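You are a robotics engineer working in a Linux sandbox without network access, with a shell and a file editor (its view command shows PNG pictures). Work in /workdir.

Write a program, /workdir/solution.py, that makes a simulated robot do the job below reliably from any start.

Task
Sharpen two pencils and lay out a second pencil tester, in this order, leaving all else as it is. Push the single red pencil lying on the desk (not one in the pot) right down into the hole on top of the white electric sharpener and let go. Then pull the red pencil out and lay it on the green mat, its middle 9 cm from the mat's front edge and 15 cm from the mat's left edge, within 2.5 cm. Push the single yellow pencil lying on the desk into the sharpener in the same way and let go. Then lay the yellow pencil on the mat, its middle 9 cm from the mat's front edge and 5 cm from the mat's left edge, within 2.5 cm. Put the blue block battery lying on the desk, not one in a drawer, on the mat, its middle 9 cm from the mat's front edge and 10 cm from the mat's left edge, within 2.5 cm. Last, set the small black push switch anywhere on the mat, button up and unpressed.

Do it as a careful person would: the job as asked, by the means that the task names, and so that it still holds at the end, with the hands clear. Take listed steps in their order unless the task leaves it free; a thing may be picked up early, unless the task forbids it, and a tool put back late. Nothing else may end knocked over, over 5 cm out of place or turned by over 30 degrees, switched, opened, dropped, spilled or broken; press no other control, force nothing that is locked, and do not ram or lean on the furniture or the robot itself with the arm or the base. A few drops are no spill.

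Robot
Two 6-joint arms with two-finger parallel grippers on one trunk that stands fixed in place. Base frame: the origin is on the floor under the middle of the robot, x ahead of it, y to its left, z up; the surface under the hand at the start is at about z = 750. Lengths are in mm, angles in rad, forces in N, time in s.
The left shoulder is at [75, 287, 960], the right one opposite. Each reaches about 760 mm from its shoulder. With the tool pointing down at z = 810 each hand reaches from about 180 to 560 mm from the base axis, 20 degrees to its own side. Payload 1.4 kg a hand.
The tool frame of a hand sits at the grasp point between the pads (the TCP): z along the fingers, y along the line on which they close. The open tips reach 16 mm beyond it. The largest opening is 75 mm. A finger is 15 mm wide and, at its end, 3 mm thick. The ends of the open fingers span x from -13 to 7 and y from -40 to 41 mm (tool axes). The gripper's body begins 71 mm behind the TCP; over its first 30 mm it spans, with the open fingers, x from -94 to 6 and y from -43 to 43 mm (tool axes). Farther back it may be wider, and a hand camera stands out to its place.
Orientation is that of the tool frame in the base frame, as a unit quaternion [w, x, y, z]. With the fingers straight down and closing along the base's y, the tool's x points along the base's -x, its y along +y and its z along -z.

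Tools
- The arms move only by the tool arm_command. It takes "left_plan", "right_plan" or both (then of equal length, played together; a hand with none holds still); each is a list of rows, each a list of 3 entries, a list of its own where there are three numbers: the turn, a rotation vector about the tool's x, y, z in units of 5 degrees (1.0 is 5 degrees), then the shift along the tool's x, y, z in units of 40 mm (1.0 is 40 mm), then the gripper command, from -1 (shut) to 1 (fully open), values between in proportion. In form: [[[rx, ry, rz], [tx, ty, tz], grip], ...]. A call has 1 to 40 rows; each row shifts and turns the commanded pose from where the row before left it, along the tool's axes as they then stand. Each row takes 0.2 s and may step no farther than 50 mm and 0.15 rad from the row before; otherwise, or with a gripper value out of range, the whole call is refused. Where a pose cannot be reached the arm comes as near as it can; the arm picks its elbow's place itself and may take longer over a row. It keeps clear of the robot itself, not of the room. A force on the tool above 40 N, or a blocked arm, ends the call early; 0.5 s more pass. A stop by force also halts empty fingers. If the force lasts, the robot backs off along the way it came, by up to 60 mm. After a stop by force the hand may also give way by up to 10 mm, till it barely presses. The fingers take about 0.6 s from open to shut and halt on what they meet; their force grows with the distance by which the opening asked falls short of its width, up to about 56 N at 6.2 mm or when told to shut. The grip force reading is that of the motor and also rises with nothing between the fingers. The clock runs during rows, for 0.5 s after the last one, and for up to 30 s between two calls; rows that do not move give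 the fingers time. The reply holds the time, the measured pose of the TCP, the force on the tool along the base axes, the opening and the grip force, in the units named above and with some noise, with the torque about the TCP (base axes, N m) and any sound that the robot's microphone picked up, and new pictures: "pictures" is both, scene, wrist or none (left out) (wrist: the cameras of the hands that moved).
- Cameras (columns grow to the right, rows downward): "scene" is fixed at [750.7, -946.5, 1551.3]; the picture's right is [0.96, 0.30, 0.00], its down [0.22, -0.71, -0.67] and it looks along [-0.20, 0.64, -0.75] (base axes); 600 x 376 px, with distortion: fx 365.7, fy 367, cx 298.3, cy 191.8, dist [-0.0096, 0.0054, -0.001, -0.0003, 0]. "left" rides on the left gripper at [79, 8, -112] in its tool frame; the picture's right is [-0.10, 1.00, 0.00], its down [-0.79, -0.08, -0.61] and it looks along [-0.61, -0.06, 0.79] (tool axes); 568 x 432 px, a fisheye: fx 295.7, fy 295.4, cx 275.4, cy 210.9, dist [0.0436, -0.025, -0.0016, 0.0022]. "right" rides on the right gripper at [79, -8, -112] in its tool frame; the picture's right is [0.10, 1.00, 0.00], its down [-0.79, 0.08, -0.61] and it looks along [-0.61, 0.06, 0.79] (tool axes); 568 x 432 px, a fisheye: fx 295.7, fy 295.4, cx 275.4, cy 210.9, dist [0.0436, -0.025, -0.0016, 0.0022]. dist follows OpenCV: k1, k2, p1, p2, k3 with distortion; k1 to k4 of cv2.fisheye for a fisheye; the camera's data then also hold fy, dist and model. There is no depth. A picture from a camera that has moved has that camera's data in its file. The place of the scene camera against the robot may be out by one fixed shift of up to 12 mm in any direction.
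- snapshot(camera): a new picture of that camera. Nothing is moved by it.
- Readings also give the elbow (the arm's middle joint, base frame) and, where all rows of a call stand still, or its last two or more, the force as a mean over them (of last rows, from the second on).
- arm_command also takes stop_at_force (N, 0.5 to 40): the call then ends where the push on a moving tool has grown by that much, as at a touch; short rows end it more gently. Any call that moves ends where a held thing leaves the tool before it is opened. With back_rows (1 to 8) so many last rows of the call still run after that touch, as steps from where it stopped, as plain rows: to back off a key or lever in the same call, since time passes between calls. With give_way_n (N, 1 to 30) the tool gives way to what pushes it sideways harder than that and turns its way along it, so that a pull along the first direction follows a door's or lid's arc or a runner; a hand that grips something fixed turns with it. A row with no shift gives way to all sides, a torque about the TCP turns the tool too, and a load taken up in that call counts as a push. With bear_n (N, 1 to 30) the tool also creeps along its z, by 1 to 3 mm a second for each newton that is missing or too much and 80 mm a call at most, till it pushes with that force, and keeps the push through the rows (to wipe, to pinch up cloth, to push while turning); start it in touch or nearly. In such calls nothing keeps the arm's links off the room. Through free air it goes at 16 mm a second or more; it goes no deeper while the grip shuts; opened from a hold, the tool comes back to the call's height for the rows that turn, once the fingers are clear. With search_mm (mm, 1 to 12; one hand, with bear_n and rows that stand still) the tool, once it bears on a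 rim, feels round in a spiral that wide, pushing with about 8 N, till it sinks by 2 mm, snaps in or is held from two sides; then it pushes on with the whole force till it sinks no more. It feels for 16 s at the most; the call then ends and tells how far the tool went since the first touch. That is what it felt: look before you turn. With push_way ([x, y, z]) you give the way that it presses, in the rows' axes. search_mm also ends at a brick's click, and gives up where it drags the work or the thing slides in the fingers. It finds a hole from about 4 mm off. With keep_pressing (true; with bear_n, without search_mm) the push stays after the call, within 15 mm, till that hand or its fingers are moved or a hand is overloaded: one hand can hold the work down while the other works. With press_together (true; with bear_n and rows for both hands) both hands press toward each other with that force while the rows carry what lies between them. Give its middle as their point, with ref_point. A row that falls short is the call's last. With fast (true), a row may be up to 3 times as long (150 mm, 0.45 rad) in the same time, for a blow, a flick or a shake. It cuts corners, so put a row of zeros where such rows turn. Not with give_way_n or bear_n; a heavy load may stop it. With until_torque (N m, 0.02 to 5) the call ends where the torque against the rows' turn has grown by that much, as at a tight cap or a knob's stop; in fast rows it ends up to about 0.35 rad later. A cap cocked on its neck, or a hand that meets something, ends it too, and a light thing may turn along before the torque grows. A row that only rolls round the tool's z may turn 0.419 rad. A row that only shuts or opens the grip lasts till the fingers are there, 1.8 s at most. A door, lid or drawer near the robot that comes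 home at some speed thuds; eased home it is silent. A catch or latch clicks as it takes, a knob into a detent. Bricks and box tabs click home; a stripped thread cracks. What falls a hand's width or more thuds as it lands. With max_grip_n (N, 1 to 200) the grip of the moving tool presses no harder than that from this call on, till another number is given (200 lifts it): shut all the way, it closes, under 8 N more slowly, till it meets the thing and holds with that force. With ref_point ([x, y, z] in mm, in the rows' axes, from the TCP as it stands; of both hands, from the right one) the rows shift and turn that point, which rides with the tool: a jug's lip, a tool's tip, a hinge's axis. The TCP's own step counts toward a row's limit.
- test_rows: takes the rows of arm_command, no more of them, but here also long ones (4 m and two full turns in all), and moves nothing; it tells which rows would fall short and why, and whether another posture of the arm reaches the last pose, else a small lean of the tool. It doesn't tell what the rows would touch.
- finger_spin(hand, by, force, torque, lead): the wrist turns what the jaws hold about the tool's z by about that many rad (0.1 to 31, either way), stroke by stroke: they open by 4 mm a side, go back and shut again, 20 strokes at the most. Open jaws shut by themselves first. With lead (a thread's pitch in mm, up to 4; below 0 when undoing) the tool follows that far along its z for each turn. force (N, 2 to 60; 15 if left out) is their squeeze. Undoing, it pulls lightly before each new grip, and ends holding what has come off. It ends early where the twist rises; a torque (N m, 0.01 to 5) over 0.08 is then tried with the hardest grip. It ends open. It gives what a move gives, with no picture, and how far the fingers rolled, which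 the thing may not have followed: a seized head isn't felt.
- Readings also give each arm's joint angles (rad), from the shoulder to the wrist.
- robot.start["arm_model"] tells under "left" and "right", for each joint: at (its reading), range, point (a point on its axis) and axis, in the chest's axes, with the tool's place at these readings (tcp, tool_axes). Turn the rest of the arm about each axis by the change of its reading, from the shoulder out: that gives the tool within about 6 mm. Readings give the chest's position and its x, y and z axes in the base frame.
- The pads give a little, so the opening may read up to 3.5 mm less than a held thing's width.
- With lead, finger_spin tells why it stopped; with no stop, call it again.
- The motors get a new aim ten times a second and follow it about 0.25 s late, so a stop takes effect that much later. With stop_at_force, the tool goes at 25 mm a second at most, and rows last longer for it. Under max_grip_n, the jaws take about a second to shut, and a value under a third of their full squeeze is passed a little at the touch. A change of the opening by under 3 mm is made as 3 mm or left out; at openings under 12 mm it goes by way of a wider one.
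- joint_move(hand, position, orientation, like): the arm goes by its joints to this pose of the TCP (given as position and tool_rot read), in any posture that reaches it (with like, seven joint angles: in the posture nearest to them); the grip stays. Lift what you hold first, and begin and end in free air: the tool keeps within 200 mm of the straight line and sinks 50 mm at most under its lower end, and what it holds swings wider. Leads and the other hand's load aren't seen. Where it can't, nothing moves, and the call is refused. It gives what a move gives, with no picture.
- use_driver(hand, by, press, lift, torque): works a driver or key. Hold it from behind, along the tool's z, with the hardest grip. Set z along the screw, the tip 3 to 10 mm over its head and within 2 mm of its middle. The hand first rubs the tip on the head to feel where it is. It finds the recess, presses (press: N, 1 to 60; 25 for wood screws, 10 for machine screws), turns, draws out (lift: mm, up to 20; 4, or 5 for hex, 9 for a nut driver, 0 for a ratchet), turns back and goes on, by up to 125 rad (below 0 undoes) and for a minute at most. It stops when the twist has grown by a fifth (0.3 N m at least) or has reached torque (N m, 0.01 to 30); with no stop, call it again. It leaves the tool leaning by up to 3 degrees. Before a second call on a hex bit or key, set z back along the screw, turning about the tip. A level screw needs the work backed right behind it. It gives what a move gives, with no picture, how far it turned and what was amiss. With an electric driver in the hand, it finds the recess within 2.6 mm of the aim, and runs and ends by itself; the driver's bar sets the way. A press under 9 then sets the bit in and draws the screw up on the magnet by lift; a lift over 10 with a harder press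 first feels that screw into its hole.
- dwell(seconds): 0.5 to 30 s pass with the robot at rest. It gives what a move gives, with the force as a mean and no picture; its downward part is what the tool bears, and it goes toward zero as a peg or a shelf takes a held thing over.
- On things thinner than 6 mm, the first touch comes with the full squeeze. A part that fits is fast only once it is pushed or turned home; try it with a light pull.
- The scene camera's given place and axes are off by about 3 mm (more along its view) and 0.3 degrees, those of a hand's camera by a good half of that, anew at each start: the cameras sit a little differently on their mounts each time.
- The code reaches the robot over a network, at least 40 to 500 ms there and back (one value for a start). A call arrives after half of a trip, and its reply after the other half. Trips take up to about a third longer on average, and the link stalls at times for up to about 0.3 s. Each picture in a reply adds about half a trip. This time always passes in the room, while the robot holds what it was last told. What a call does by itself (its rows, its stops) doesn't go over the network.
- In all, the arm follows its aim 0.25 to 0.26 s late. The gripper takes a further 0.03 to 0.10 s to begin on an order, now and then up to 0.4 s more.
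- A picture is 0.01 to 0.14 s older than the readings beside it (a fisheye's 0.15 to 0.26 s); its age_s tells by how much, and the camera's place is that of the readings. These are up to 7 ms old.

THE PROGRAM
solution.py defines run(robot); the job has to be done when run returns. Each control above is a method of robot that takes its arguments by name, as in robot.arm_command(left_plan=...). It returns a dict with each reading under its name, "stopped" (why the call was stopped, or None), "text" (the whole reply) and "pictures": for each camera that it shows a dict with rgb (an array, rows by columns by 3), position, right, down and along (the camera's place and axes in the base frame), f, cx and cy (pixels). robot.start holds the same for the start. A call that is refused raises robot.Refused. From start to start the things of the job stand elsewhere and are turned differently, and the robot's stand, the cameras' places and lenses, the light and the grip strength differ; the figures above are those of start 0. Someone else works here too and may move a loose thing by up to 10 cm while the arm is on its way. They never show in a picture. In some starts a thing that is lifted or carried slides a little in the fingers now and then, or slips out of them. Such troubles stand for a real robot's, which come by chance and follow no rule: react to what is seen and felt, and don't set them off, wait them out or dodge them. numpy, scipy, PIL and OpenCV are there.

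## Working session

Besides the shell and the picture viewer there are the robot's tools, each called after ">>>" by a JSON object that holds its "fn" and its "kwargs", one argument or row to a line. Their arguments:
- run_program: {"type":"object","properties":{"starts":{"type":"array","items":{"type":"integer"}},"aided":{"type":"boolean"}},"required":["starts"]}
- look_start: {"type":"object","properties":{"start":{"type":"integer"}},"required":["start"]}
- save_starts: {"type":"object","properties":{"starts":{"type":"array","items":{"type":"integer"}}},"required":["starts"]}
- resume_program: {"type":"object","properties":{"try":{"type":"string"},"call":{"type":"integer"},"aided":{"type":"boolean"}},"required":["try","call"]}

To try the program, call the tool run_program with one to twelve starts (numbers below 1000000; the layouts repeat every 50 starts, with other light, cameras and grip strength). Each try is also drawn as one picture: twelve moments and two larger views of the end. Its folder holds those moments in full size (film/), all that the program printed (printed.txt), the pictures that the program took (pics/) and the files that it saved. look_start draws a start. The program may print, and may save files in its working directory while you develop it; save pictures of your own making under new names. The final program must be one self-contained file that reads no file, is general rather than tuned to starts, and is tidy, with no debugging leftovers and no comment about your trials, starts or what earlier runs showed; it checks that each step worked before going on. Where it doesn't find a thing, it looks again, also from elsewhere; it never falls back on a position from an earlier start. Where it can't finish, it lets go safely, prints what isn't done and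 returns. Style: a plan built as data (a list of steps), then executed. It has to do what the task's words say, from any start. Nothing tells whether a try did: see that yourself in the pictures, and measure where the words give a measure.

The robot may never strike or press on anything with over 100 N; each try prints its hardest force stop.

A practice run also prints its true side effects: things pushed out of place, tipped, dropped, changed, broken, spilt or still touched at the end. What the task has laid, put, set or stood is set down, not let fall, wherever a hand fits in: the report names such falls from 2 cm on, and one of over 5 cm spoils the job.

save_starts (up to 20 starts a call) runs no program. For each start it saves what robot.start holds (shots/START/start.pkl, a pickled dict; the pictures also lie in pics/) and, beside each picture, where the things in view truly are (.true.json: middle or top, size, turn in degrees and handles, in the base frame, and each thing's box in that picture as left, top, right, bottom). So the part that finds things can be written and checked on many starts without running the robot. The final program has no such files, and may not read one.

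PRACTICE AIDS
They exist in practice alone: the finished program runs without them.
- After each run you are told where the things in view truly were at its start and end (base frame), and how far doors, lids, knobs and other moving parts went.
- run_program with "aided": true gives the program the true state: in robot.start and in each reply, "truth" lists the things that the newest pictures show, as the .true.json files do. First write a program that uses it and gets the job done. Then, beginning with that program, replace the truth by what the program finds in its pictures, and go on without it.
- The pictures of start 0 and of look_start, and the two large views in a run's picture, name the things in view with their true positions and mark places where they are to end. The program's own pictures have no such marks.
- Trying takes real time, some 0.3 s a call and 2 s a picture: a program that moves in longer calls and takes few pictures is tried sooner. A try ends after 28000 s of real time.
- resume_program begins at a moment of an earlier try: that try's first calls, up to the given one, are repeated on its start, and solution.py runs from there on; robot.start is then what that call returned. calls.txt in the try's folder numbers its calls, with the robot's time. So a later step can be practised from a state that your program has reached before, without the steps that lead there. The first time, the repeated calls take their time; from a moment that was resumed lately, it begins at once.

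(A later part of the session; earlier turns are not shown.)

```bash
cd /workdir && ls && wc -l src/*.py && ls runs | tail -30
```

```text
dev
pics
runs
shots
solution.py
src
start0
  101 src/a_base.py
  183 src/b_view.py
   31 src/c0_mat.py
  138 src/c1_find.py
  213 src/d_arm.py
  129 src/e_room.py
  149 src/f_grip.py
  630 src/g_job.py
 1574 total
021_start1140
021_start1241
021_start1342
021_start1443
021_start1544
021_start1645
021_start1746
021_start1847
021_start1948
021_start2049
021_start2102
022_start11
022_start24
022_start27
022_start3
022_start5
023_start14
023_start20
023_start33
023_start38
024_start1
024_start25
024_start45
025_start17
025_start30
025_start44
025_start6
026_start12
026_start32
026_start8
```

```bash
cd /workdir && cat src/g_job.py
```

```text
# ---------------------------------------------------------------- looking about

SMALL = (BATTERY, SWITCH)
LOOSE = (RED, YELLOW, *SMALL)
# Where the cameras are pointed in a search, and the part of the desk that is searched, in the mat's frame.
SEARCH = [(-100, -50), (-200, -100), (40, 130), (90, -130), (-100, -260), (-130, 170), (-260, 60), (-260, -260),
          (170, 60), (120, -340), (0, 300), (-100, -450)]
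SEARCH_AREA = ([-340, -600, -200], [240, 420, 200])


class Lookout:
    """Moves the hands' cameras about and keeps track of where things are."""

    def __init__(self, robot):
        self.robot, self.readings = robot, dict(robot.start)
        self.arms = [Arm(robot, side, self.readings) for side in ("left", "right")]
        self.room, self.last_seen, self.sureness, self.glimpses = None, {}, {}, []

    def travel(self, arm, q):
        """Go to a posture through free air, if need be by way of the arm's home."""
        if arm.slack(q) <= 0:
            raise Trouble("a pose is out of reach")
        way = self.room.way(arm, q)
        if way is None and (detour := self.room.way(arm, arm.home)):
            arm.follow(detour)
            way = self.room.way(arm, q)
        if way is None:
            raise Trouble(f"the {arm.side} arm has no free way")
        arm.follow(way)

    def park(self, arm):
        if abs(arm.home - arm.joints()).max() > 0.1:
            if self.room.way(arm, arm.home) is None:
                self.travel(self.room.other(arm), self.room.other(arm).home)
            self.travel(arm, arm.home)

    def nearest_free_arm(self, point):
        """The nearer of the arms that hold nothing; the other one is parked."""
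        arm = min((a for a in self.arms if not len(a.load)), key=lambda a: np.linalg.norm(a.base - point))
        self.park(self.room.other(arm))
        return arm

    def look(self, arm, picture=None):
        """A picture of the hand's camera; the mat in it keeps the arm's errors known."""
        view = View(picture or self.robot.snapshot(camera=arm.side)["pictures"][arm.side])
        view.pose = arm.true_pose() @ arm.mount
        fit = fit_to_mat(view, self.room.mat, rough=len(arm.sightings) < 2)
        print("      look", len(LOG), arm.side, round(self.readings["time"]), *((difference(view.pose, fit[0])[0].round(1), np.degrees(difference(view.pose, fit[0])[1]).round(1), fit[1][:3].round(1)) if fit else ["no fit"]))  # DEV
        if fit:
            arm.learn(*fit)
            view.pose = arm.true_pose() @ arm.mount
        log(self, arm, view, fit)  # DEV
        return view

    def views_of(self, arm, target, distance, elevation, avoid=()):
        """Pictures of a point, each from a new side."""
        sides, arm.opening = list(avoid), FULL_OPENING
        for side, q in self.room.viewpoints(arm, target, distance, elevation):
            way = all(abs(np.sin(side - used)) > 0.6 for used in sides) and self.room.way(arm, q)
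            if way:
                sides.append(side)
                arm.follow(way)
                yield self.look(arm)

    def survey(self):
        """Find the mat, learn both arms' errors from pictures of it, and find the sharpener."""
        if self.room is None:
            self.find_the_mat()
        corner = self.room.mat[:3, 3]
        for arm in sorted(self.arms, key=lambda a: -np.linalg.norm(a.base - corner)):
            self.park(self.room.other(arm))
            spots = apply(self.room.mat, [[0, -40, 0], [40, -10, 0]] + self.room.dice.normal(size=3) * [15, 15, 0])
            for view in itertools.chain(*(self.views_of(arm, spot, 270, 62) for spot in spots)):
                if len(arm.sightings) >= 2:
                    self.notice_missing(view, corner)
                if len(arm.sightings) >= 4:
                    break
        if min(len(arm.sightings) for arm in self.arms) < 3:
            raise Trouble("the hands' cameras saw too little of the mat")
        self.find(HOLE)

    def find_the_mat(self):
        at_start = self.readings["time"] == self.robot.start["time"]
        pictures = self.robot.start["pictures"] if at_start else self.robot.snapshot(camera="scene")["pictures"]
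        mat = find_mat(View(pictures["scene"]))
        if mat is None:
            for arm in self.arms:
                arm.follow([arm.home])
            raise Trouble("the mat is not in view")
        self.room = Room(mat, self.arms)
        for arm in self.arms:
            self.look(arm, pictures.get(arm.side))

    def notice(self, view, thing, near, reach, share=1.0, twice=False):
        """Look for a thing round a point in a picture and note where it lies; True if it is there.

        That takes this share of its usual score and, if so asked, a second view that agrees.
        """
        def search(point, within):
            ground = DESK_Z if thing is HOLE else self.room.ground(point)
            return locate(view, thing, pose(self.room.mat[:3, :3], [*point[:2], ground + thing.level]), within)

        score, frame = search(near, reach)
        if score > thing.enough / 2 and self.room.ground(frame[:3, 3]) != self.room.ground(near):
            score, frame = search(frame[:3, 3], 6)
        print("      notice", thing.name, round(score, 2), undo(self.room.mat, frame[:3, 3]).round(1), round(np.degrees(bearing(frame[:3, 0]))), round(cone_evidence(view, thing, frame), 2) if thing.pencil else "")  # DEV
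        if score < share * thing.enough or box_distance(undo(self.room.mat, frame[:3, 3]), *SEARCH_AREA) > 0:
            return False
        if (twice or thing is HOLE) and not self.seen_from_elsewhere(thing, view.pose[:3, 3], frame[:3, 3]):
            return False
        old = self.room.places.get(thing)
        still = old is not None and np.linalg.norm(old[:3, 3] - frame[:3, 3]) < 25
        forward = self.sureness.get(thing, 1.0) * (old[:3, 0] @ frame[:3, 0]) if still else 0.0
        if thing.pencil:
            forward += cone_evidence(view, thing, frame)
            if abs(forward) < 0.1:
                return False
            self.sureness[thing] = abs(forward)
        frame = turned(frame, UP * np.pi * (forward < 0))
        frame = shifted(frame, thing.pencil * CONE / 2 * frame[:3, 0])
        self.room.places[thing] = raised(frame, thing.height / 2 - thing.level)
        if thing is HOLE:
            self.room.hole = frame[:3, 3]
        if thing is self.room.standing:
            self.room.standing = None
        self.last_seen[thing] = frame[:3, 3]
        return True

    def seen_from_elsewhere(self, thing, eye, at):
        """Whether another view put the thing at the same point, as it does not for a lookalike at another height."""
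        self.glimpses.append((eye, at))
        self.last_seen[thing] = at
        return any(np.linalg.norm(at - point) < 10 and np.linalg.norm(eye - place) > 80
                   for place, point in self.glimpses)

    def notice_missing(self, view, near):
        for thing in (*LOOSE, HOLE):
            if thing not in self.room.places:
                self.notice(view, thing, near, 230)

    def find(self, thing):
        """A thing's frame; if that is not known, look from one place after another."""
        if thing not in self.room.places and thing is self.room.standing:
            self.notice_standing(thing, self.watch_hole(self.nearest_free_arm(self.find(HOLE)[:3, 3])))
        spots = [apply(self.room.mat, [x, y, 0]) for x, y in SEARCH]
        if thing in self.last_seen:
            spots = [self.last_seen[thing], *sorted(spots, key=lambda s: np.linalg.norm(s - self.last_seen[thing]))]
        for spot in spots:
            if thing in self.room.places:
                break
            spot = np.r_[spot[:2], DESK_Z + thing.level]
            views = itertools.islice(self.views_of(self.nearest_free_arm(spot), spot, 240, 65), 2)
            if not any(self.notice(view, thing, spot, 230) for view in views):
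                if thing in SMALL and spot[0] < self.room.beam_front() + 125:
                    self.search_along_beam(thing, spot[1])
        if thing not in self.room.places:
            raise Trouble(f"the {thing.name} is nowhere to be seen")
        return self.room.places[thing]

    def search_along_beam(self, thing, y):
        """The robot's beam and the desk's edge cut into a thing's look, so a poorer one will do there."""
        spot = np.array([self.room.beam_front(), y, DESK_Z + thing.level])
        for view in itertools.islice(self.views_of(self.nearest_free_arm(spot), spot, 220, 45), 3):
            if any(self.notice(view, thing, spot + [0, along, 0], 32, 0.72, twice=True)
                   for along in (0, -55, 55, -110, 110)):
                return

    def lose(self, thing, why):
        """Forget where a thing is, so that it is looked for again."""
        self.room.places.pop(thing, None)
        raise Trouble(f"the {thing.name} {why}")

    # -- at the sharpener

    def ring_in(self, view):
        score, frame = locate(view, HOLE, pose(np.eye(3), self.room.hole), 14)
        print("      ring", round(score, 2), undo(self.room.mat, frame[:3, 3]).round(1))  # DEV
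        return frame[:3, 3] if score > HOLE.enough else None

    def by_the_hole(self, view):
        """The view, its camera shifted so that it sees the hole just where that is taken to be."""
        ring = self.ring_in(view)
        if ring is not None:
            view.pose = shifted(view.pose, self.room.hole - ring)
        return view

    def watch_hole(self, arm, avoid=()):
        """Pictures of the sharpener from up to two sides, which also give the hole's place anew."""
        views = list(itertools.islice(self.views_of(arm, self.room.hole + 30 * UP, 200, 36, avoid), 2))
        if not views:
            raise Trouble(f"the {arm.side} hand gets no view of the sharpener")
        rings = [ring for ring in map(self.ring_in, views) if ring is not None]
        if not rings:
            self.lose(HOLE, "is not where it was")
        self.room.hole = np.mean(rings, axis=0)
        return [self.by_the_hole(view) for view in views]

    def in_hole(self, thing):
        """The frame of a pencil that stands right down in the sharpener."""
        return frame_along(-UP, level(0), self.room.hole + (thing.length / 2 - HOLE_DEPTH) * UP)

    def standing_in(self, views, thing, expected):
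        """The frame of a pencil in the sharpener, or None; near the bottom, the hole's depth gives its height."""
        seen = triangulate(views, thing.blunt_half(), expected, min(2, len(views)))
        print("      standing", None if seen is None else ((apply(seen, thing.tip) - self.room.hole).round(1), seen[:3, 0].round(2), undo(seen, self.room.hole).round(1)))  # DEV
        if seen is None or np.linalg.norm(undo(seen, self.room.hole)[1:]) > 9:
            return None
        over = apply(seen, thing.tip)[2] - (HOLE_Z - HOLE_DEPTH)
        return shifted(seen, over * seen[:3, 0]) if over < 10 else seen

    def notice_standing(self, thing, views):
        """Note how a pencil stands in the sharpener, if it does."""
        seen = self.standing_in(views, thing, self.in_hole(thing))
        if seen is not None:
            self.room.places[thing] = seen

    def free_spots(self, near):
        """Points of the mat, in its frame, round which a picture shows nothing but mat; the nearest first."""
        middle = apply(self.room.mat, [60, -170, 0])
        xs, ys = np.arange(0.0, 200), np.arange(-400.0, 0)
        grid = ground_grid(self.room.mat, xs, ys)
        for view in self.views_of(self.nearest_free_arm(middle), middle, 240, 70):
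            bare = cv2.morphologyEx(np.uint8(shades(view, grid, 1.0)["bare"] > 0.5), cv2.MORPH_CLOSE, np.ones((4, 4)))
            room = ndimage.distance_transform_edt(np.pad(bare, 1))[1:-1, 1:-1]
            spots = [(xs[i], ys[j]) for i, j in 20 * np.argwhere(room[::20, ::20] > 34)]
            if len(spots) > 3:
                return sorted(spots, key=lambda spot: np.linalg.norm(apply(self.room.mat, [*spot, 0]) - near))
        raise Trouble("no free spot shows on the mat")


# ---------------------------------------------------------------- handling things

NEAR_ENOUGH = 14.0
DOWN_ON_MIDDLE = pose_with(DOWN, FINGERTIP, np.zeros(3))


class Job(Lookout):
    """The steps of the job; each of them goes on from whatever an earlier attempt has left."""

    def __init__(self, robot):
        super().__init__(robot)
        self.grip = self.spots = self.working_at = None
        self.set_down, self.blocked = set(), 0

    def hand_to(self, arm, tool, waiting):
        """Bring a hand to the pose in which it waits before it goes on to work in the given one."""
        self.working_at = arm, tool
        self.park(self.room.other(arm))
        self.travel(arm, arm.joints_for(waiting))

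    def lying_at(self, thing, x, y, yaw):
        """The frame of a thing that lies at a point of the mat's frame."""
        frame = self.room.mat @ pose(turn(UP * yaw), [x, y, 0])
        return raised(frame, self.room.ground(frame[:3, 3]) - MAT_Z + thing.height / 2)

    def hole_places(self, thing):
        return all_round(self.in_hole(thing))

    def desk_places(self, thing):
        """Free frames in which a thing may be laid for a while."""
        places = [(abs(np.sin(yaw)) + 0.002 * abs(y + 60) + (x < 0), self.lying_at(thing, x, y, yaw))
                  for x, y in ((85, -50), (85, -100), *itertools.product((-95, -150), (-60, 30, -150)))
                  for yaw in np.radians(np.arange(0, 360, 30))]
        return [(cost, place) for cost, place in places if not crowding(self.room, thing, place, DOWN_ON_MIDDLE)]

    def place_for(self, grip, places):
        return best_place(self.room, grip.thing, grip.arm, grip.hold, within_reach(grip.arm, grip.hold, places))[1]

    # -- taking hold

    def pick_up(self, thing, targets):
        """Take a thing with a grip that serves for one of the targets."""
        for _ in range(4):
            place = self.find(thing)
            grip = choose_grip(self.room, thing, place, targets)
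            if self.hemmed_in(thing, grip):
                self.draw_out(thing)
            elif grip is None:
                self.bring_within_reach(thing, targets)
            elif self.take(grip):
                return
        raise Trouble(f"the {thing.name} could not be taken")

    def hemmed_in(self, thing, grip):
        """Whether the robot's beam keeps the hand from taking a small thing squarely and in full view."""
        middle = self.room.places[thing][:3, 3]
        if thing not in SMALL or middle[0] > self.room.beam_front() + 60:
            return False
        if grip is None:
            return True
        tool = grip.source @ grip.hold
        return abs(tool[2, 1]) > 0.2 or beam_gap(grip.arm, middle, (tool @ grip.arm.mount)[:3, 3]) < 8

    def draw_out(self, thing):
        """Pinch a thing from both sides, whichever way it points, and slide it away from the beam."""
        middle, opening = self.room.places.pop(thing)[:3, 3], thing.length + PLAY
< truncated lines 297-320 >
...ace = self.place_for(grip, places)
            if choose_grip(self.room, thing, place, targets):
                if self.take(grip):
                    self.put_down([(0.0, place)])
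                return
            places = [entry for entry in places if entry[1] is not place]
        self.lose(thing, "is out of both hands' reach")

    def take(self, grip):
        return self.pull_out(grip) if upright(grip.source) else self.take_lying(grip)

    def take_lying(self, grip):
        """Go down to a thing, checking on the way that it is still there; False if it has moved."""
        thing, arm, hold, source = grip
        planned, crowded = self.room.places[thing], crowding(self.room, thing, source, hold)
        tool = source @ hold
        arm.set_opening(thing.width + PLAY)
        self.hand_to(arm, tool, backed(tool, LIFT))
        for height, reach in ((LIFT, 20), (thing.height + 9, 10)):
            if height < LIFT:
                arm.glide(backed(tool, height))
            view = self.look(arm)
            if not self.notice(view, thing, self.room.places[thing][:3, 3], reach, 0.8):
                if not self.notice(view, thing, planned[:3, 3], 130):
                    self.lose(thing, "is not where it was")
            if height == LIFT:
                for other in set(LOOSE) - {thing}:
                    self.notice(view, other, planned[:3, 3], 90)
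            source = self.room.places[thing] @ np.linalg.inv(planned) @ grip.source
            shift, twist = difference(tool, source @ hold)
            tool = source @ hold
            if (np.linalg.norm(shift) + 50 * np.linalg.norm(twist) > 14
                    or crowding(self.room, thing, source, hold) > crowded + 2):
                arm.glide(backed(grip.source @ hold, LIFT))
                return False
        arm.settle(backed(tool, height), within=(1.5, 1.5, 3))
        ground = self.room.ground(source[:3, 3])
        if arm.press_down(resting(tool, arm.opening, ground)) > 8:
            self.lose(thing, "is in the fingers' way")
        if abs(tool[2, 1]) > 0.1:
            arm.set_opening(thing.width + 4)
            arm.press_down(resting(tool, arm.opening, ground), (3,))
        self.shut(grip)
        arm.glide(backed(tool, LIFT), step=15)
        self.check_hold()
        return True

    def pull_out(self, grip):
        """Take the pencil that stands in the sharpener and draw it out."""
        thing, arm, hold, source = grip
        arm.set_opening(thing.width + 2 * PLAY)
        self.hand_to(arm, source @ hold, backed(source @ hold, BACK_OFF))
        seen = self.standing_in([self.look(arm)], thing, source)
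        if seen is None:
            self.lose(thing, "does not show in the sharpener")
        print("      own view", difference(source, seen)[0].round(1), np.degrees(difference(source, seen)[1]).round(1))  # DEV
        # One picture gives no depth, but the pencil has to pass through the hole.
        tool = shifted(seen, undo(seen, self.room.hole)[2] * seen[:3, 2]) @ hold
        arm.settle(backed(tool, BACK_OFF), within=(2, 2, 3))
        arm.glide(tool, step=8)
        arm.settle(tool, within=(1.2, 1.2, 3))
        self.shut(grip)
        tool = shifted(tool, -(HOLE_DEPTH + 4) * unit(seen[:3, 0] - UP))
        arm.glide(tool, step=6)
        arm.glide(raised(tool, LIFT - HOLE_DEPTH - 8), step=12)
        self.check_hold()
        self.room.standing = None
        return True

    def shut(self, grip):
        del self.room.places[grip.thing]
        self.set_down.discard(grip.thing)
        self.keep(grip)
        grip.arm.set_opening(0)
        print("      shut", grip.arm.width(), self.readings[grip.arm.side + "_finger_force"])  # DEV
        self.check_hold()

    def keep(self, grip):
        self.grip = grip
        points = undo(grip.hold, np.linspace(-grip.thing.tip, grip.thing.tip, 7))
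        grip.arm.load = np.c_[points, np.full(7, grip.thing.width / 2 + 2)]

    def load_frame(self):
        return self.grip.arm.true_pose() @ np.linalg.inv(self.grip.hold)

    def holding(self):
        thing, arm = self.grip[:2]
        return thing.width - 4.5 < arm.width() < thing.width + 5

    def check_hold(self):
        if not self.holding():
            raise Trouble(f"the {self.grip.thing.name} is not in the fingers")

    # -- letting go

    def target_for_load(self, targets):
        """The best of the targets for what the hand holds; if there is none, that is laid on the desk."""
        thing, place = self.grip.thing, self.place_for(self.grip, targets)
        if place is not None:
            return place
        place = self.place_for(self.grip, self.desk_places(thing))
        if place is not None:
            self.put_down([(0.0, place)])
        raise Trouble(f"the {thing.name} has to be taken anew")

    def release(self, play):
        """Open the fingers; only what they held until now counts as set down rather than dropped."""
        thing, arm = self.grip[:2]
        if self.holding():
            self.set_down.add(thing)
        self.last_seen[thing] = self.load_frame()[:3, 3]
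        self.grip, arm.load, self.blocked = None, (), 0
        arm.set_opening(max(arm.width(), thing.width) + play)

    def put_down(self, targets):
        """Lower the held thing until it rests, let go, and see where it lies."""
        thing, arm, hold, _ = self.grip
        place = self.target_for_load(targets)
        tool = resting(place @ hold, thing.width, self.room.ground(place[:3, 3]))
        self.hand_to(arm, tool, backed(tool, LIFT))
        self.look(arm)
        arm.glide(backed(tool, 14), step=15)
        arm.settle(backed(tool, 14), within=(2.5, 2.5, 4))
        self.check_hold()
        if arm.press_down(tool) > 11 + 4 * self.blocked:
            self.blocked += 1
            raise Trouble(f"something is in the way of the {thing.name}")
        self.release(PLAY)
        arm.glide(backed(tool, 20), step=10)
        arm.glide(backed(tool, LIFT))
        arm.set_opening(FULL_OPENING)
        self.room.places[thing] = frame_along(place[:3, 0], UP, place[:3, 3])
        if not self.notice(self.look(arm), thing, place[:3, 3], 40):
            del self.room.places[thing]

    def hold_over_hole(self):
        """Bring the held pencil over the sharpener and measure it there; gives the frame that it has to reach."""
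        self.find(HOLE)
        thing, arm, hold, _ = self.grip
        place = self.target_for_load(self.hole_places(thing))
        self.hand_to(arm, place @ hold, raised(place @ hold, LIFT))
        arm.settle(raised(place @ hold, LIFT), within=(4, 4, 4))
        own, old_hole = self.look(arm), self.room.hole
        views = self.watch_hole(self.room.other(arm), [bearing(own.pose[:3, 3] - old_hole)])
        self.check_hold()
        held = self.load_frame()
        seen = triangulate(views, thing, held)
        seen = triangulate([own, *views], thing, held) if seen is None else seen
        if seen is None:
            raise Trouble(f"the {thing.name} does not show over the sharpener")
        print("      in hand", difference(held, seen)[0].round(1), np.degrees(difference(held, seen)[1]).round(1))  # DEV
        self.keep(self.grip._replace(hold=np.linalg.inv(seen) @ arm.true_pose()))
        return shifted(place, self.room.hole - old_hole)

    def line_up(self, place):
        """Bring the point just over the hole under the other hand's camera; gives the tool's pose at the bottom."""
        thing, arm, hold, _ = self.grip
        error = np.zeros(3)
        for _ in range(3):
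            tool = shifted(place @ hold, -error * [1, 1, 0])
            arm.settle(raised(tool, HOLE_DEPTH + 9), undo(hold, thing.tip), within=(1, 1, 2.5), tries=8)
            held = self.load_frame()
            seen = triangulate([self.by_the_hole(self.look(self.room.other(arm)))], thing, held, sides=1)
            print("      near", (apply(held, thing.tip) - self.room.hole).round(1), None if seen is None else (apply(seen, thing.tip) - self.room.hole).round(1))  # DEV
            if seen is None:
                break
            error = apply(seen, thing.tip) - apply(held, thing.tip)
            if np.linalg.norm(error[:2]) > 4:
                break
            if np.linalg.norm((apply(seen, thing.tip) - self.room.hole)[:2]) < 2.2:
                return tool
        raise Trouble(f"the {thing.name} is not over the hole")

    def insert(self):
        """Push the held pencil down into the hole, let go, and see how it stands."""
        tool = self.line_up(self.hold_over_hole())
        thing, arm, hold, _ = self.grip
        watcher, tip = self.room.other(arm), undo(hold, thing.tip)
        self.room.standing = thing
        for depth in (4, 13):
            arm.glide(raised(tool, HOLE_DEPTH - depth), step=4)
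            print("      in", depth, (apply(arm.true_pose(), tip) - self.room.hole).round(1), self.readings[arm.side + "_wrist_force"])  # DEV
        if apply(arm.true_pose(), tip)[2] > HOLE_Z - 7:
            raise Trouble(f"the {thing.name} has met the hole's rim")
        arm.glide(raised(tool, 10), step=5)
        arm.press_down(tool, (2, 7, 12, 17))
        self.release(2 * PLAY)
        arm.glide(backed(arm.true_pose(), BACK_OFF), step=10)
        self.readings.update(self.robot.dwell(seconds=3))
        self.notice_standing(thing, [self.look(arm), self.by_the_hole(self.look(watcher))])

    def recover(self):
        """After trouble: forget a load that is gone, and draw the hands out of tight places."""
        if self.working_at:
            self.room.troubled.append(self.working_at)
            self.working_at = None
        if self.grip and not self.holding():
            if upright(self.load_frame()):
                self.room.standing = self.grip.thing
            self.release(PLAY)
        for arm in self.arms:
            tool = arm.true_pose()
            lowest = min(apply(tool, [FINGERTIP, *(ball[:3] for ball in arm.load)]), key=lambda point: point[2])
            at_hole = self.room.hole is not None and np.linalg.norm((lowest - self.room.hole)[:2]) < 40
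            rise = (HOLE_Z + 30 if at_hole else MAT_Z + 50) - lowest[2]
            if len(arm.load) and rise > 0:
                arm.glide(raised(tool, rise), step=8)
            elif not len(arm.load) and arm.opening < FULL_OPENING and (at_hole or rise > 0):
                arm.glide(backed(tool, BACK_OFF if at_hole else rise), step=10)
        if self.grip:
            self.room.standing = None

    def finish(self):
        """Lay down what is still held and take both hands clear."""
        if self.grip:
            self.put_down(self.desk_places(self.grip.thing))
        for arm in self.arms:
            self.park(arm)

    # -- the steps

    def is_right_down(self, thing):
        place = self.find(thing)
        return upright(place) and apply(place, thing.tip)[2] < HOLE_Z - HOLE_DEPTH + 7

    def sharpen(self, thing):
        if not self.grip:
            self.find(HOLE)
            if thing in self.set_down and self.is_right_down(thing):
                return
            self.pick_up(thing, self.hole_places(thing))
        self.insert()
        if not self.is_right_down(thing):
            raise Trouble(f"the {thing.name} is not right down in the sharpener")

    def lies_at(self, thing, spot):
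        x, y, _ = undo(self.room.mat, self.find(thing)[:3, 3])
        if spot is None:
            return box_distance(np.array([x, y]), [0, -MAT_WIDTH], [MAT_DEPTH, 0]) < -thing.length / 2 - 3
        return np.hypot(x - spot[0], y + spot[1]) < NEAR_ENOUGH

    def mat_places(self, thing, spot):
        """Frames in which a thing may be laid, the neatest being the cheapest."""
        if spot is None:
            if not self.grip:
                self.spots = self.free_spots(self.find(thing)[:3, 3])[:24:3]
            points = [(0.1 * rank, x, y) for rank, (x, y) in enumerate(self.spots)]
        else:
            points = [(0.0, spot[0], -spot[1]), (2.0, spot[0] - 8, -spot[1])]
        yaws = np.radians([0, 12, -12, 22, -22] if thing.pencil else [0, 20, -20, 45, -45, 90])
        return [place for (cost, x, y), yaw, flip in itertools.product(points, yaws, (0, np.pi))
                for place in leaning(self.lying_at(thing, x, y, yaw + flip),
                                     cost + (6 if thing.pencil else 1) * abs(yaw), 2 + thing.pencil)]

    def lay(self, thing, spot):
        """Lay a thing so far from the mat's front and left edges, or with no spot anywhere on the mat."""
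        if thing in self.set_down and self.lies_at(thing, spot):
            return
        targets = self.mat_places(thing, spot)
        if not self.grip:
            self.pick_up(thing, targets)
        self.put_down(targets)
        if not self.lies_at(thing, spot):
            raise Trouble(f"the {thing.name} does not lie where it should")

    def check_layout(self):
        """Look at everything that was laid once more, and put right what is not in its place."""
        laid = [arguments for _, action, *arguments in PLAN if action is Job.lay]
        if not self.grip:
            middle = np.mean([self.last_seen[thing] for thing, _ in laid], axis=0)
            for view in itertools.islice(self.views_of(self.nearest_free_arm(middle), middle, 260, 70), 1):
                for thing, _ in laid:
                    if not self.notice(view, thing, self.last_seen[thing], 25):
                        self.room.places.pop(thing, None)
        for thing, spot in sorted(laid, key=lambda entry: not (self.grip and entry[0] is self.grip.thing)):
            self.lay(thing, spot)

    def attempt(self, action, *arguments, times=10):
        """Try a step until it works; False if it never does."""
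        for _ in range(times):
            try:
                action(self, *arguments)
                return True
            except (Trouble, self.robot.Refused, np.linalg.LinAlgError) as trouble:
                print("Trouble:", trouble)
                if self.room and action is not Job.recover:
                    self.attempt(Job.recover, times=2)
        return False


PLAN = [
    ("look over the desk", Job.survey),
    ("push the red pencil into the sharpener", Job.sharpen, RED),
    ("lay the red pencil on the mat", Job.lay, RED, (90, 150)),
    ("push the yellow pencil into the sharpener", Job.sharpen, YELLOW),
    ("lay the yellow pencil on the mat", Job.lay, YELLOW, (90, 50)),
    ("put the battery on the mat", Job.lay, BATTERY, (90, 100)),
    ("set the push switch on the mat", Job.lay, SWITCH, None),
    ("check the layout", Job.check_layout),
]


def run(robot):
    job = Job(robot)
    for number, (words, action, *arguments) in enumerate(PLAN):
        if not job.attempt(action, *arguments):
            print("Not done:", "; ".join(step[0] for step in PLAN[number:]))
            break
        print("Done:", words)
    if job.room and not job.attempt(Job.finish, times=3):
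        print("Not done: take the hands clear")
```

```bash
cd /workdir && sed -n 290,324p src/g_job.py; ls runs/026_start32; cat runs/026_start32/printed.txt | cut -c1-200 | head -60
```

```text
            return True
        tool = grip.source @ grip.hold
        return abs(tool[2, 1]) > 0.2 or beam_gap(grip.arm, middle, (tool @ grip.arm.mount)[:3, 3]) < 8

    def draw_out(self, thing):
        """Pinch a thing from both sides, whichever way it points, and slide it away from the beam."""
        middle, opening = self.room.places.pop(thing)[:3, 3], thing.length + PLAY
        arm, tool = choose_pinch(self.room, middle, opening)
        if arm is None:
            raise Trouble(f"the {thing.name} is too far under the robot's beam")
        arm.set_opening(opening)
        self.hand_to(arm, tool, backed(tool, LIFT))
        self.look(arm)
        arm.glide(backed(tool, thing.height + 12), step=10)
        arm.settle(backed(tool, thing.height + 12), within=(1.5, 1.5, 3))
        if arm.press_down(tool, (3, 6)) > 8:
            raise Trouble(f"the {thing.name} is in the fingers' way")
        arm.set_opening(0)
        print("      pinch", arm.width())  # DEV
        if arm.width() > 3:
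            arm.glide(shifted(arm.true_pose(), AWAY_FROM_BEAM), step=8)
            self.last_seen[thing] = middle + AWAY_FROM_BEAM
        print("      slid", arm.width(), (apply(arm.true_pose(), FINGERTIP) - middle).round(1), self.readings[arm.side + "_wrist_force"])  # DEV
        arm.set_opening(opening)
        arm.glide(backed(arm.true_pose(), LIFT), step=15)

    def bring_within_reach(self, thing, targets):
        """Lay a thing down where a hand can take it on to one of the targets."""
        places = self.desk_places(thing)
        while grip := choose_grip(self.room, thing, self.room.places[thing], places):
            place = self.place_for(grip, places)
            if choose_grip(self.room, thing, place, targets):
                if self.take(grip):
                    self.put_down([(0.0, place)])
                return
calls.txt
dev.txt
film
film.png
log.pkl
pics
printed.txt
solution.py
DROP over hole
Trouble: slip
DROP yellow pencil [523. -11. 953.]
Trouble: slip
DROP block battery [ 511. -151.  830.]
Trouble: slip
DROP push switch [ 473. -232.  829.]
Trouble: slip
```

```bash
cd /workdir && cat dev/droptail.py; cut -c1-160 runs/026_start32/dev.txt | grep -v "look " | head -150
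```

```text
_travel = Job.travel
STATE = dict(n=0)
def travel(job, arm, q):
    if "at" not in STATE:
        rng = STATE["rng"] = np.random.default_rng(int(job.robot.start["pictures"]["scene"]["rgb"].mean() * 1000))
        STATE["at"] = {("yellow pencil", 2), ("block battery", 1), ("push switch", 1)}
    if len(arm.load) and job.grip:
        name = job.grip.thing.name
        STATE[name] = STATE.get(name, 0) + 1
        if (name, STATE[name]) in STATE["at"]:
            way = job.room.way(arm, q)
            if way:
                now = arm.joints()
                arm.follow([now + STATE["rng"].uniform(0.9, 1) * (way[0] - now)])
                at = apply(arm.true_pose(), FINGERTIP)
                arm.set_opening(job.grip.thing.width + 6); arm.set_opening(0)
                print("DROP", name, at.round())
                raise Trouble("slip")
    _travel(job, arm, q)
Job.travel = travel
_line_up = Job.line_up
def line_up(job, place):
    tool = _line_up(job, place)
    if "hole" not in STATE:
        STATE["hole"] = 1; arm = job.grip.arm
        arm.set_opening(13); arm.set_opening(0)
        print("DROP over hole")
        raise Trouble("slip")
    return tool
Job.line_up = line_up
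      notice red pencil 0.06 [-110.   -44.     0.5] 47 0.0
      notice yellow pencil 0.46 [-90.5  51.    0.5] 0 0.0
      notice block battery 0.45 [-66.4 -93.7  14. ] -36 
      notice push switch 0.54 [ -47.5 -108.     0. ] -93 
      notice sharpener's hole 0.89 [ 49.  171.5  94. ] 0 
      notice red pencil 0.94 [-128.5   -4.     0.5] 0 0.3
      notice yellow pencil 0.94 [-92.   52.    0.5] 0 -0.3
      notice block battery 0.25 [ -2.4 105.2  14. ] -63 
      notice push switch 0.57 [ 2.  71.5  0. ] 78 
      notice sharpener's hole 0.57 [231.5 153.5  94. ] 0 
      notice block battery 0.4 [127.4 172.9  14. ] -22 
      notice push switch 0.58 [151.7  -5.1   3. ] 15 
      notice sharpener's hole 0.25 [ 117.  -149.5   94. ] 0 
      notice block battery 0.84 [-68.  -99.5  14. ] 1 
      notice push switch 0.62 [-45.5 -99.5   0. ] -91 
      notice sharpener's hole 0.79 [ 49.5 172.   94. ] 0 
      notice push switch 0.64 [-50.5 -97.    0. ] 91 
      notice push switch 0.93 [ -98.5 -148.9    0. ] 57 
    grip red pencil left cost 3.67 z [ 0.14  0.   -0.99] x 1.0 along -11.0 [  64.   41.  100.   34.   96. -111.]
      notice red pencil 0.94 [-129.5   -4.1    0.5] 0 0.3
      notice block battery 1.01 [-70.1 -99.7  14. ] 2 
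      notice push switch 0.57 [-190.   -27.8    0. ] 17 
      notice yellow pencil 0.9 [-94.5  51.4   0.5] 0 -0.18
      notice red pencil 0.95 [-129.    -2.6    0.5] 0 0.3
      press 3 [ 0.9 -1.3  0.1] [0.0, -1.9, 3.9]
      press 6 [ 0.6 -1.1 -0.4] [-1.9, 2.4, 6.7]
      shut 5.9 51.0
      ring 0.85 [ 49. 172.  94.]
      ring 0.84 [ 49.5 170.   94. ]
      ring 0.85 [ 49.2 172.   94. ]
      ring 0.84 [ 49.8 170.   94. ]
      sight 0.76 [-1.5  1.5  0. ]
      sight 0.78 [-2.  1.  0.]
      sight 0.76 [0. 0. 0.]
      sight 0.78 [0. 0. 0.]
      in hand [ 1.2 -0.7  1.6] [-0.3  1.4  0. ]
      ring 0.84 [ 50.2 170.5  94. ]
      sight 0.77 [-1. -2.  0.]
      sight 0.78 [0. 0. 0.]
      near [-0.5 -0.9  8.8] [-0.7  1.1  9.6]
DROP over hole
Trouble: slip
      ring 0.74 [ 47.8 170.5  94. ]
      ring 0.9 [ 47.8 170.5  94. ]
      ring 0.74 [ 47.8 170.5  94. ]
      ring 0.9 [ 47.8 170.5  94. ]
      sight 0.77 [23.   1.7 -0. ]
      sight 0.89 [-0.1  5.5  0. ]
      sight 0.8 [-9.5 -0.   0. ]
      sight 0.9 [-10.  -0.   0.]
      standing (array([ -3.2,   4. , -37.5]), array([-0.06,  0.12, -0.99]), array([31.2,  0.7,  1. ]))
    grip red pencil right cost 0.45 z [ 0.14  0.   -0.99] x 1.0 along -11.0 [ 48.  42. 111. -55. 107.  11.]
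      sight 0.93 [-2.  1. -0.]
      sight 0.93 [0.5 0.  0. ]
      standing (array([ -2.5,   2.1, -35.9]), array([-0.05,  0.12, -0.99]), array([33. , -1.5, -1.5]))
      own view [ 0.2 -1.2  0.1] [-0.4 -0.3 -0. ]
      shut 6.8 51.2
      ring 0.77 [ 48.2 170.   94. ]
      ring 0.81 [ 49.8 170.5  94. ]
      ring 0.77 [ 48.  170.2  94. ]
      ring 0.82 [ 49.5 170.2  94. ]
      sight 0.71 [-1.5 -1.   0. ]
      sight 0.4 [-1.5 -1.   0. ]
      sight 0.7 [0. 0. 0.]
      sight 0.41 [ 0.5 -0.5 -0. ]
      in hand [-0.6  1.4  1.5] [ 1.1 -1.9 -0. ]
      ring 0.84 [ 50.  170.2  94. ]
      sight 0.5 [ 2.5  1.  -0. ]
      sight 0.5 [0. 0. 0.]
      near [-0.6  1.   9.3] [-0.9 -0.4  7.3]
      in 4 [-1.  -1.4 -3.1] [-2.2, -2.3, 2.1]
      in 13 [  0.6   0.6 -13. ] [0.8, 0.3, 2.0]
      press 2 [ 0.  -0.1 -0.6] [-4.0, -2.2, 2.3]
      press 7 [-0.1  0.8 -1. ] [-2.7, -2.3, 2.3]
      ring 0.86 [ 49.  170.8  94. ]
      sight 0.94 [-4.   2.5 -0. ]
      sight 0.94 [-0.5  0.5  0. ]
      sight 0.94 [-2.5 -0.  -0. ]
      sight 0.94 [ 2.5 -0.  -0. ]
      standing (array([  0.3,   0.1, -34.7]), array([-0.03, -0.01, -1.  ]), array([34.3, -0.3, -1.2]))
Done: push the red pencil into the sharpener
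    grip red pencil right cost 6.4 z [-0.  0. -1.] x 1.0 along -11.0 [ 32.  53.  98. -60.  42.   1.]
      sight 0.95 [-5.5  0.  -0. ]
      sight 0.95 [ 1. -0.  0.]
      standing (array([  0.1,  -1.6, -33.4]), array([-0.03, -0.01, -1.  ]), array([35.6, -1.3, -1.3]))
      own view [-0.2 -1.8  0. ] [-0.  0.  0.]
      shut 6.8 50.9
      press 3 [ 0.  -0.6  2.7] [-2.3, -0.2, 4.0]
      press 6 [ 0.  -0.6  2.2] [-6.2, -1.2, 6.4]
      notice red pencil 0.92 [ 100.9 -156.4    3.5] -22 -0.23
Done: lay the red pencil on the mat
    grip yellow pencil right cost 0.84 z [-0.  0. -1.] x 1.0 along -20.0 [41. 54. 76. 51. 90. 41.]
      notice yellow pencil 0.95 [-90.5  51.4   0.5] 0 -0.27
      notice block battery 0.21 [-182.    37.4   14. ] -84 
      notice push switch 0.59 [-25.   81.2   0. ] 17 
      notice red pencil 0.0 [-192.    47.4    0.5] -76 0.0
      notice yellow pencil 0.95 [-90.   50.4   0.5] 0 0.0
      press 3 [0.3 0.3 2.5] [-0.3, -0.9, 4.0]
      press 6 [0.6 0.  2.1] [0.1, -0.1, 5.9]
      shut 6.6 50.9
      ring 0.71 [ 47.5 170.2  94. ]
      ring 0.81 [ 49.5 170.2  94. ]
      ring 0.71 [ 47.5 170.2  94. ]
      ring 0.81 [ 49.5 170.2  94. ]
      sight 0.73 [ 5. -3. -0.]
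      sight 0.5 [ 4.5 -3.5 -0. ]
      sight 0.72 [0. 0. 0.]
      sight 0.51 [ 1.  0. -0.]
      in hand [-0.5  3.6 -4.9] [-0.5 -0.9  0. ]
      ring 0.85 [ 50.  170.8  94. ]
      sight 0.52 [ 2.  2. -0.]
      sight 0.52 [-0.5 -0.5  0. ]
      near [-0.2 -0.4  7.4] [-0.2 -1.4  6.2]
      in 4 [-0.2 -0.1 -2.3] [0.2, 0.8, 1.9]
      in 13 [  0.1  -0.4 -13.6] [-2.0, -0.9, 3.9]
      press 2 [ 0.  -0.2 -0.3] [-1.5, 0.2, 2.4]
      press 7 [-0.3 -0.1 -1.6] [-2.1, -0.8, 3.8]
      press 12 [-0.3  1.4 -2.5] [-5.0, -4.3, 5.5]
      ring 0.86 [ 49.  170.2  94. ]
      sight 0.92 [-10.5  -0.5  -0. ]
      sight 0.92 [ 4.  2. -0.]
      sight 0.91 [ 0.5 -0.   0. ]
      sight 0.91 [ 5.5 -0.  -0. ]
      standing (array([  2. ,   1. , -35.6]), array([ 0.04,  0.05, -1.  ]), array([39.3,  0.8, -0.8]))
Done: push the yellow pencil into the sharpener
    grip yellow pencil left cost 2.97 z [ 0.53  0.   -0.85] x -0.8 along -37.0 [ 2. 39. 89. 47. 34. 96.]
      sight 0.64 [ 3.5  0.5 -0. ]
      sight 0.62 [ 1.  -0.5 -0. ]
      standing (array([  3.3,   3. , -37.7]), array([ 0.05,  0.05, -1.  ]), array([37.1,  1.3, -1. ]))
      own view [-0.   1.8 -0.1] [ 0.1 -0.9 -0. ]
      shut 6.4 50.5
      heard heard: thud
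DROP yellow pencil [523. -11. 953.]
Trouble: slip
      notice yellow pencil 0.94 [166.3  -5.3   3.5] -45 -0.06
      notice yellow pencil 0.91 [167.7  -6.8   3.5] -45 0.27
    grip yellow pencil right cost 4.0 z [ 0.41  0.   -0.91] x -0.9 along -20.0 [ 27.  73.  40.  47. 108.  72.]
      notice yellow pencil 0.93 [168.3  -6.7   3.5] -45 0.0
      notice block battery -0.07 [246.9  77.9  17. ] 19 
      notice push switch 0.6 [244.7 -36.5   3. ] -32 
      notice red pencil -0.0 [82.9 77.9  3.5] 47 0.0
      notice yellow pencil 0.9 [169.2  -8.4   3.5] -45 0.0
      press 3 [-2.2  0.4  1.8] [-7.9, -3.4, 2.8]
      press 6 [2.4 2.1 1.8] [-7.8, -1.6, 4.3]
      press 3 [0.3 1.3 1.3] [-5.4, -2.9, 2.0]
      shut 5.7 51.2
      press 3 [-2.4  0.2  3.6] [-4.5, -1.4, 4.3]
      press 6 [-2.3 -0.4  2.6] [-3.2, -0.5, 8.8]
      notice yellow pencil 0.92 [ 79.  -47.    3.5] 1 0.0
Done: lay the yellow pencil on the mat
```

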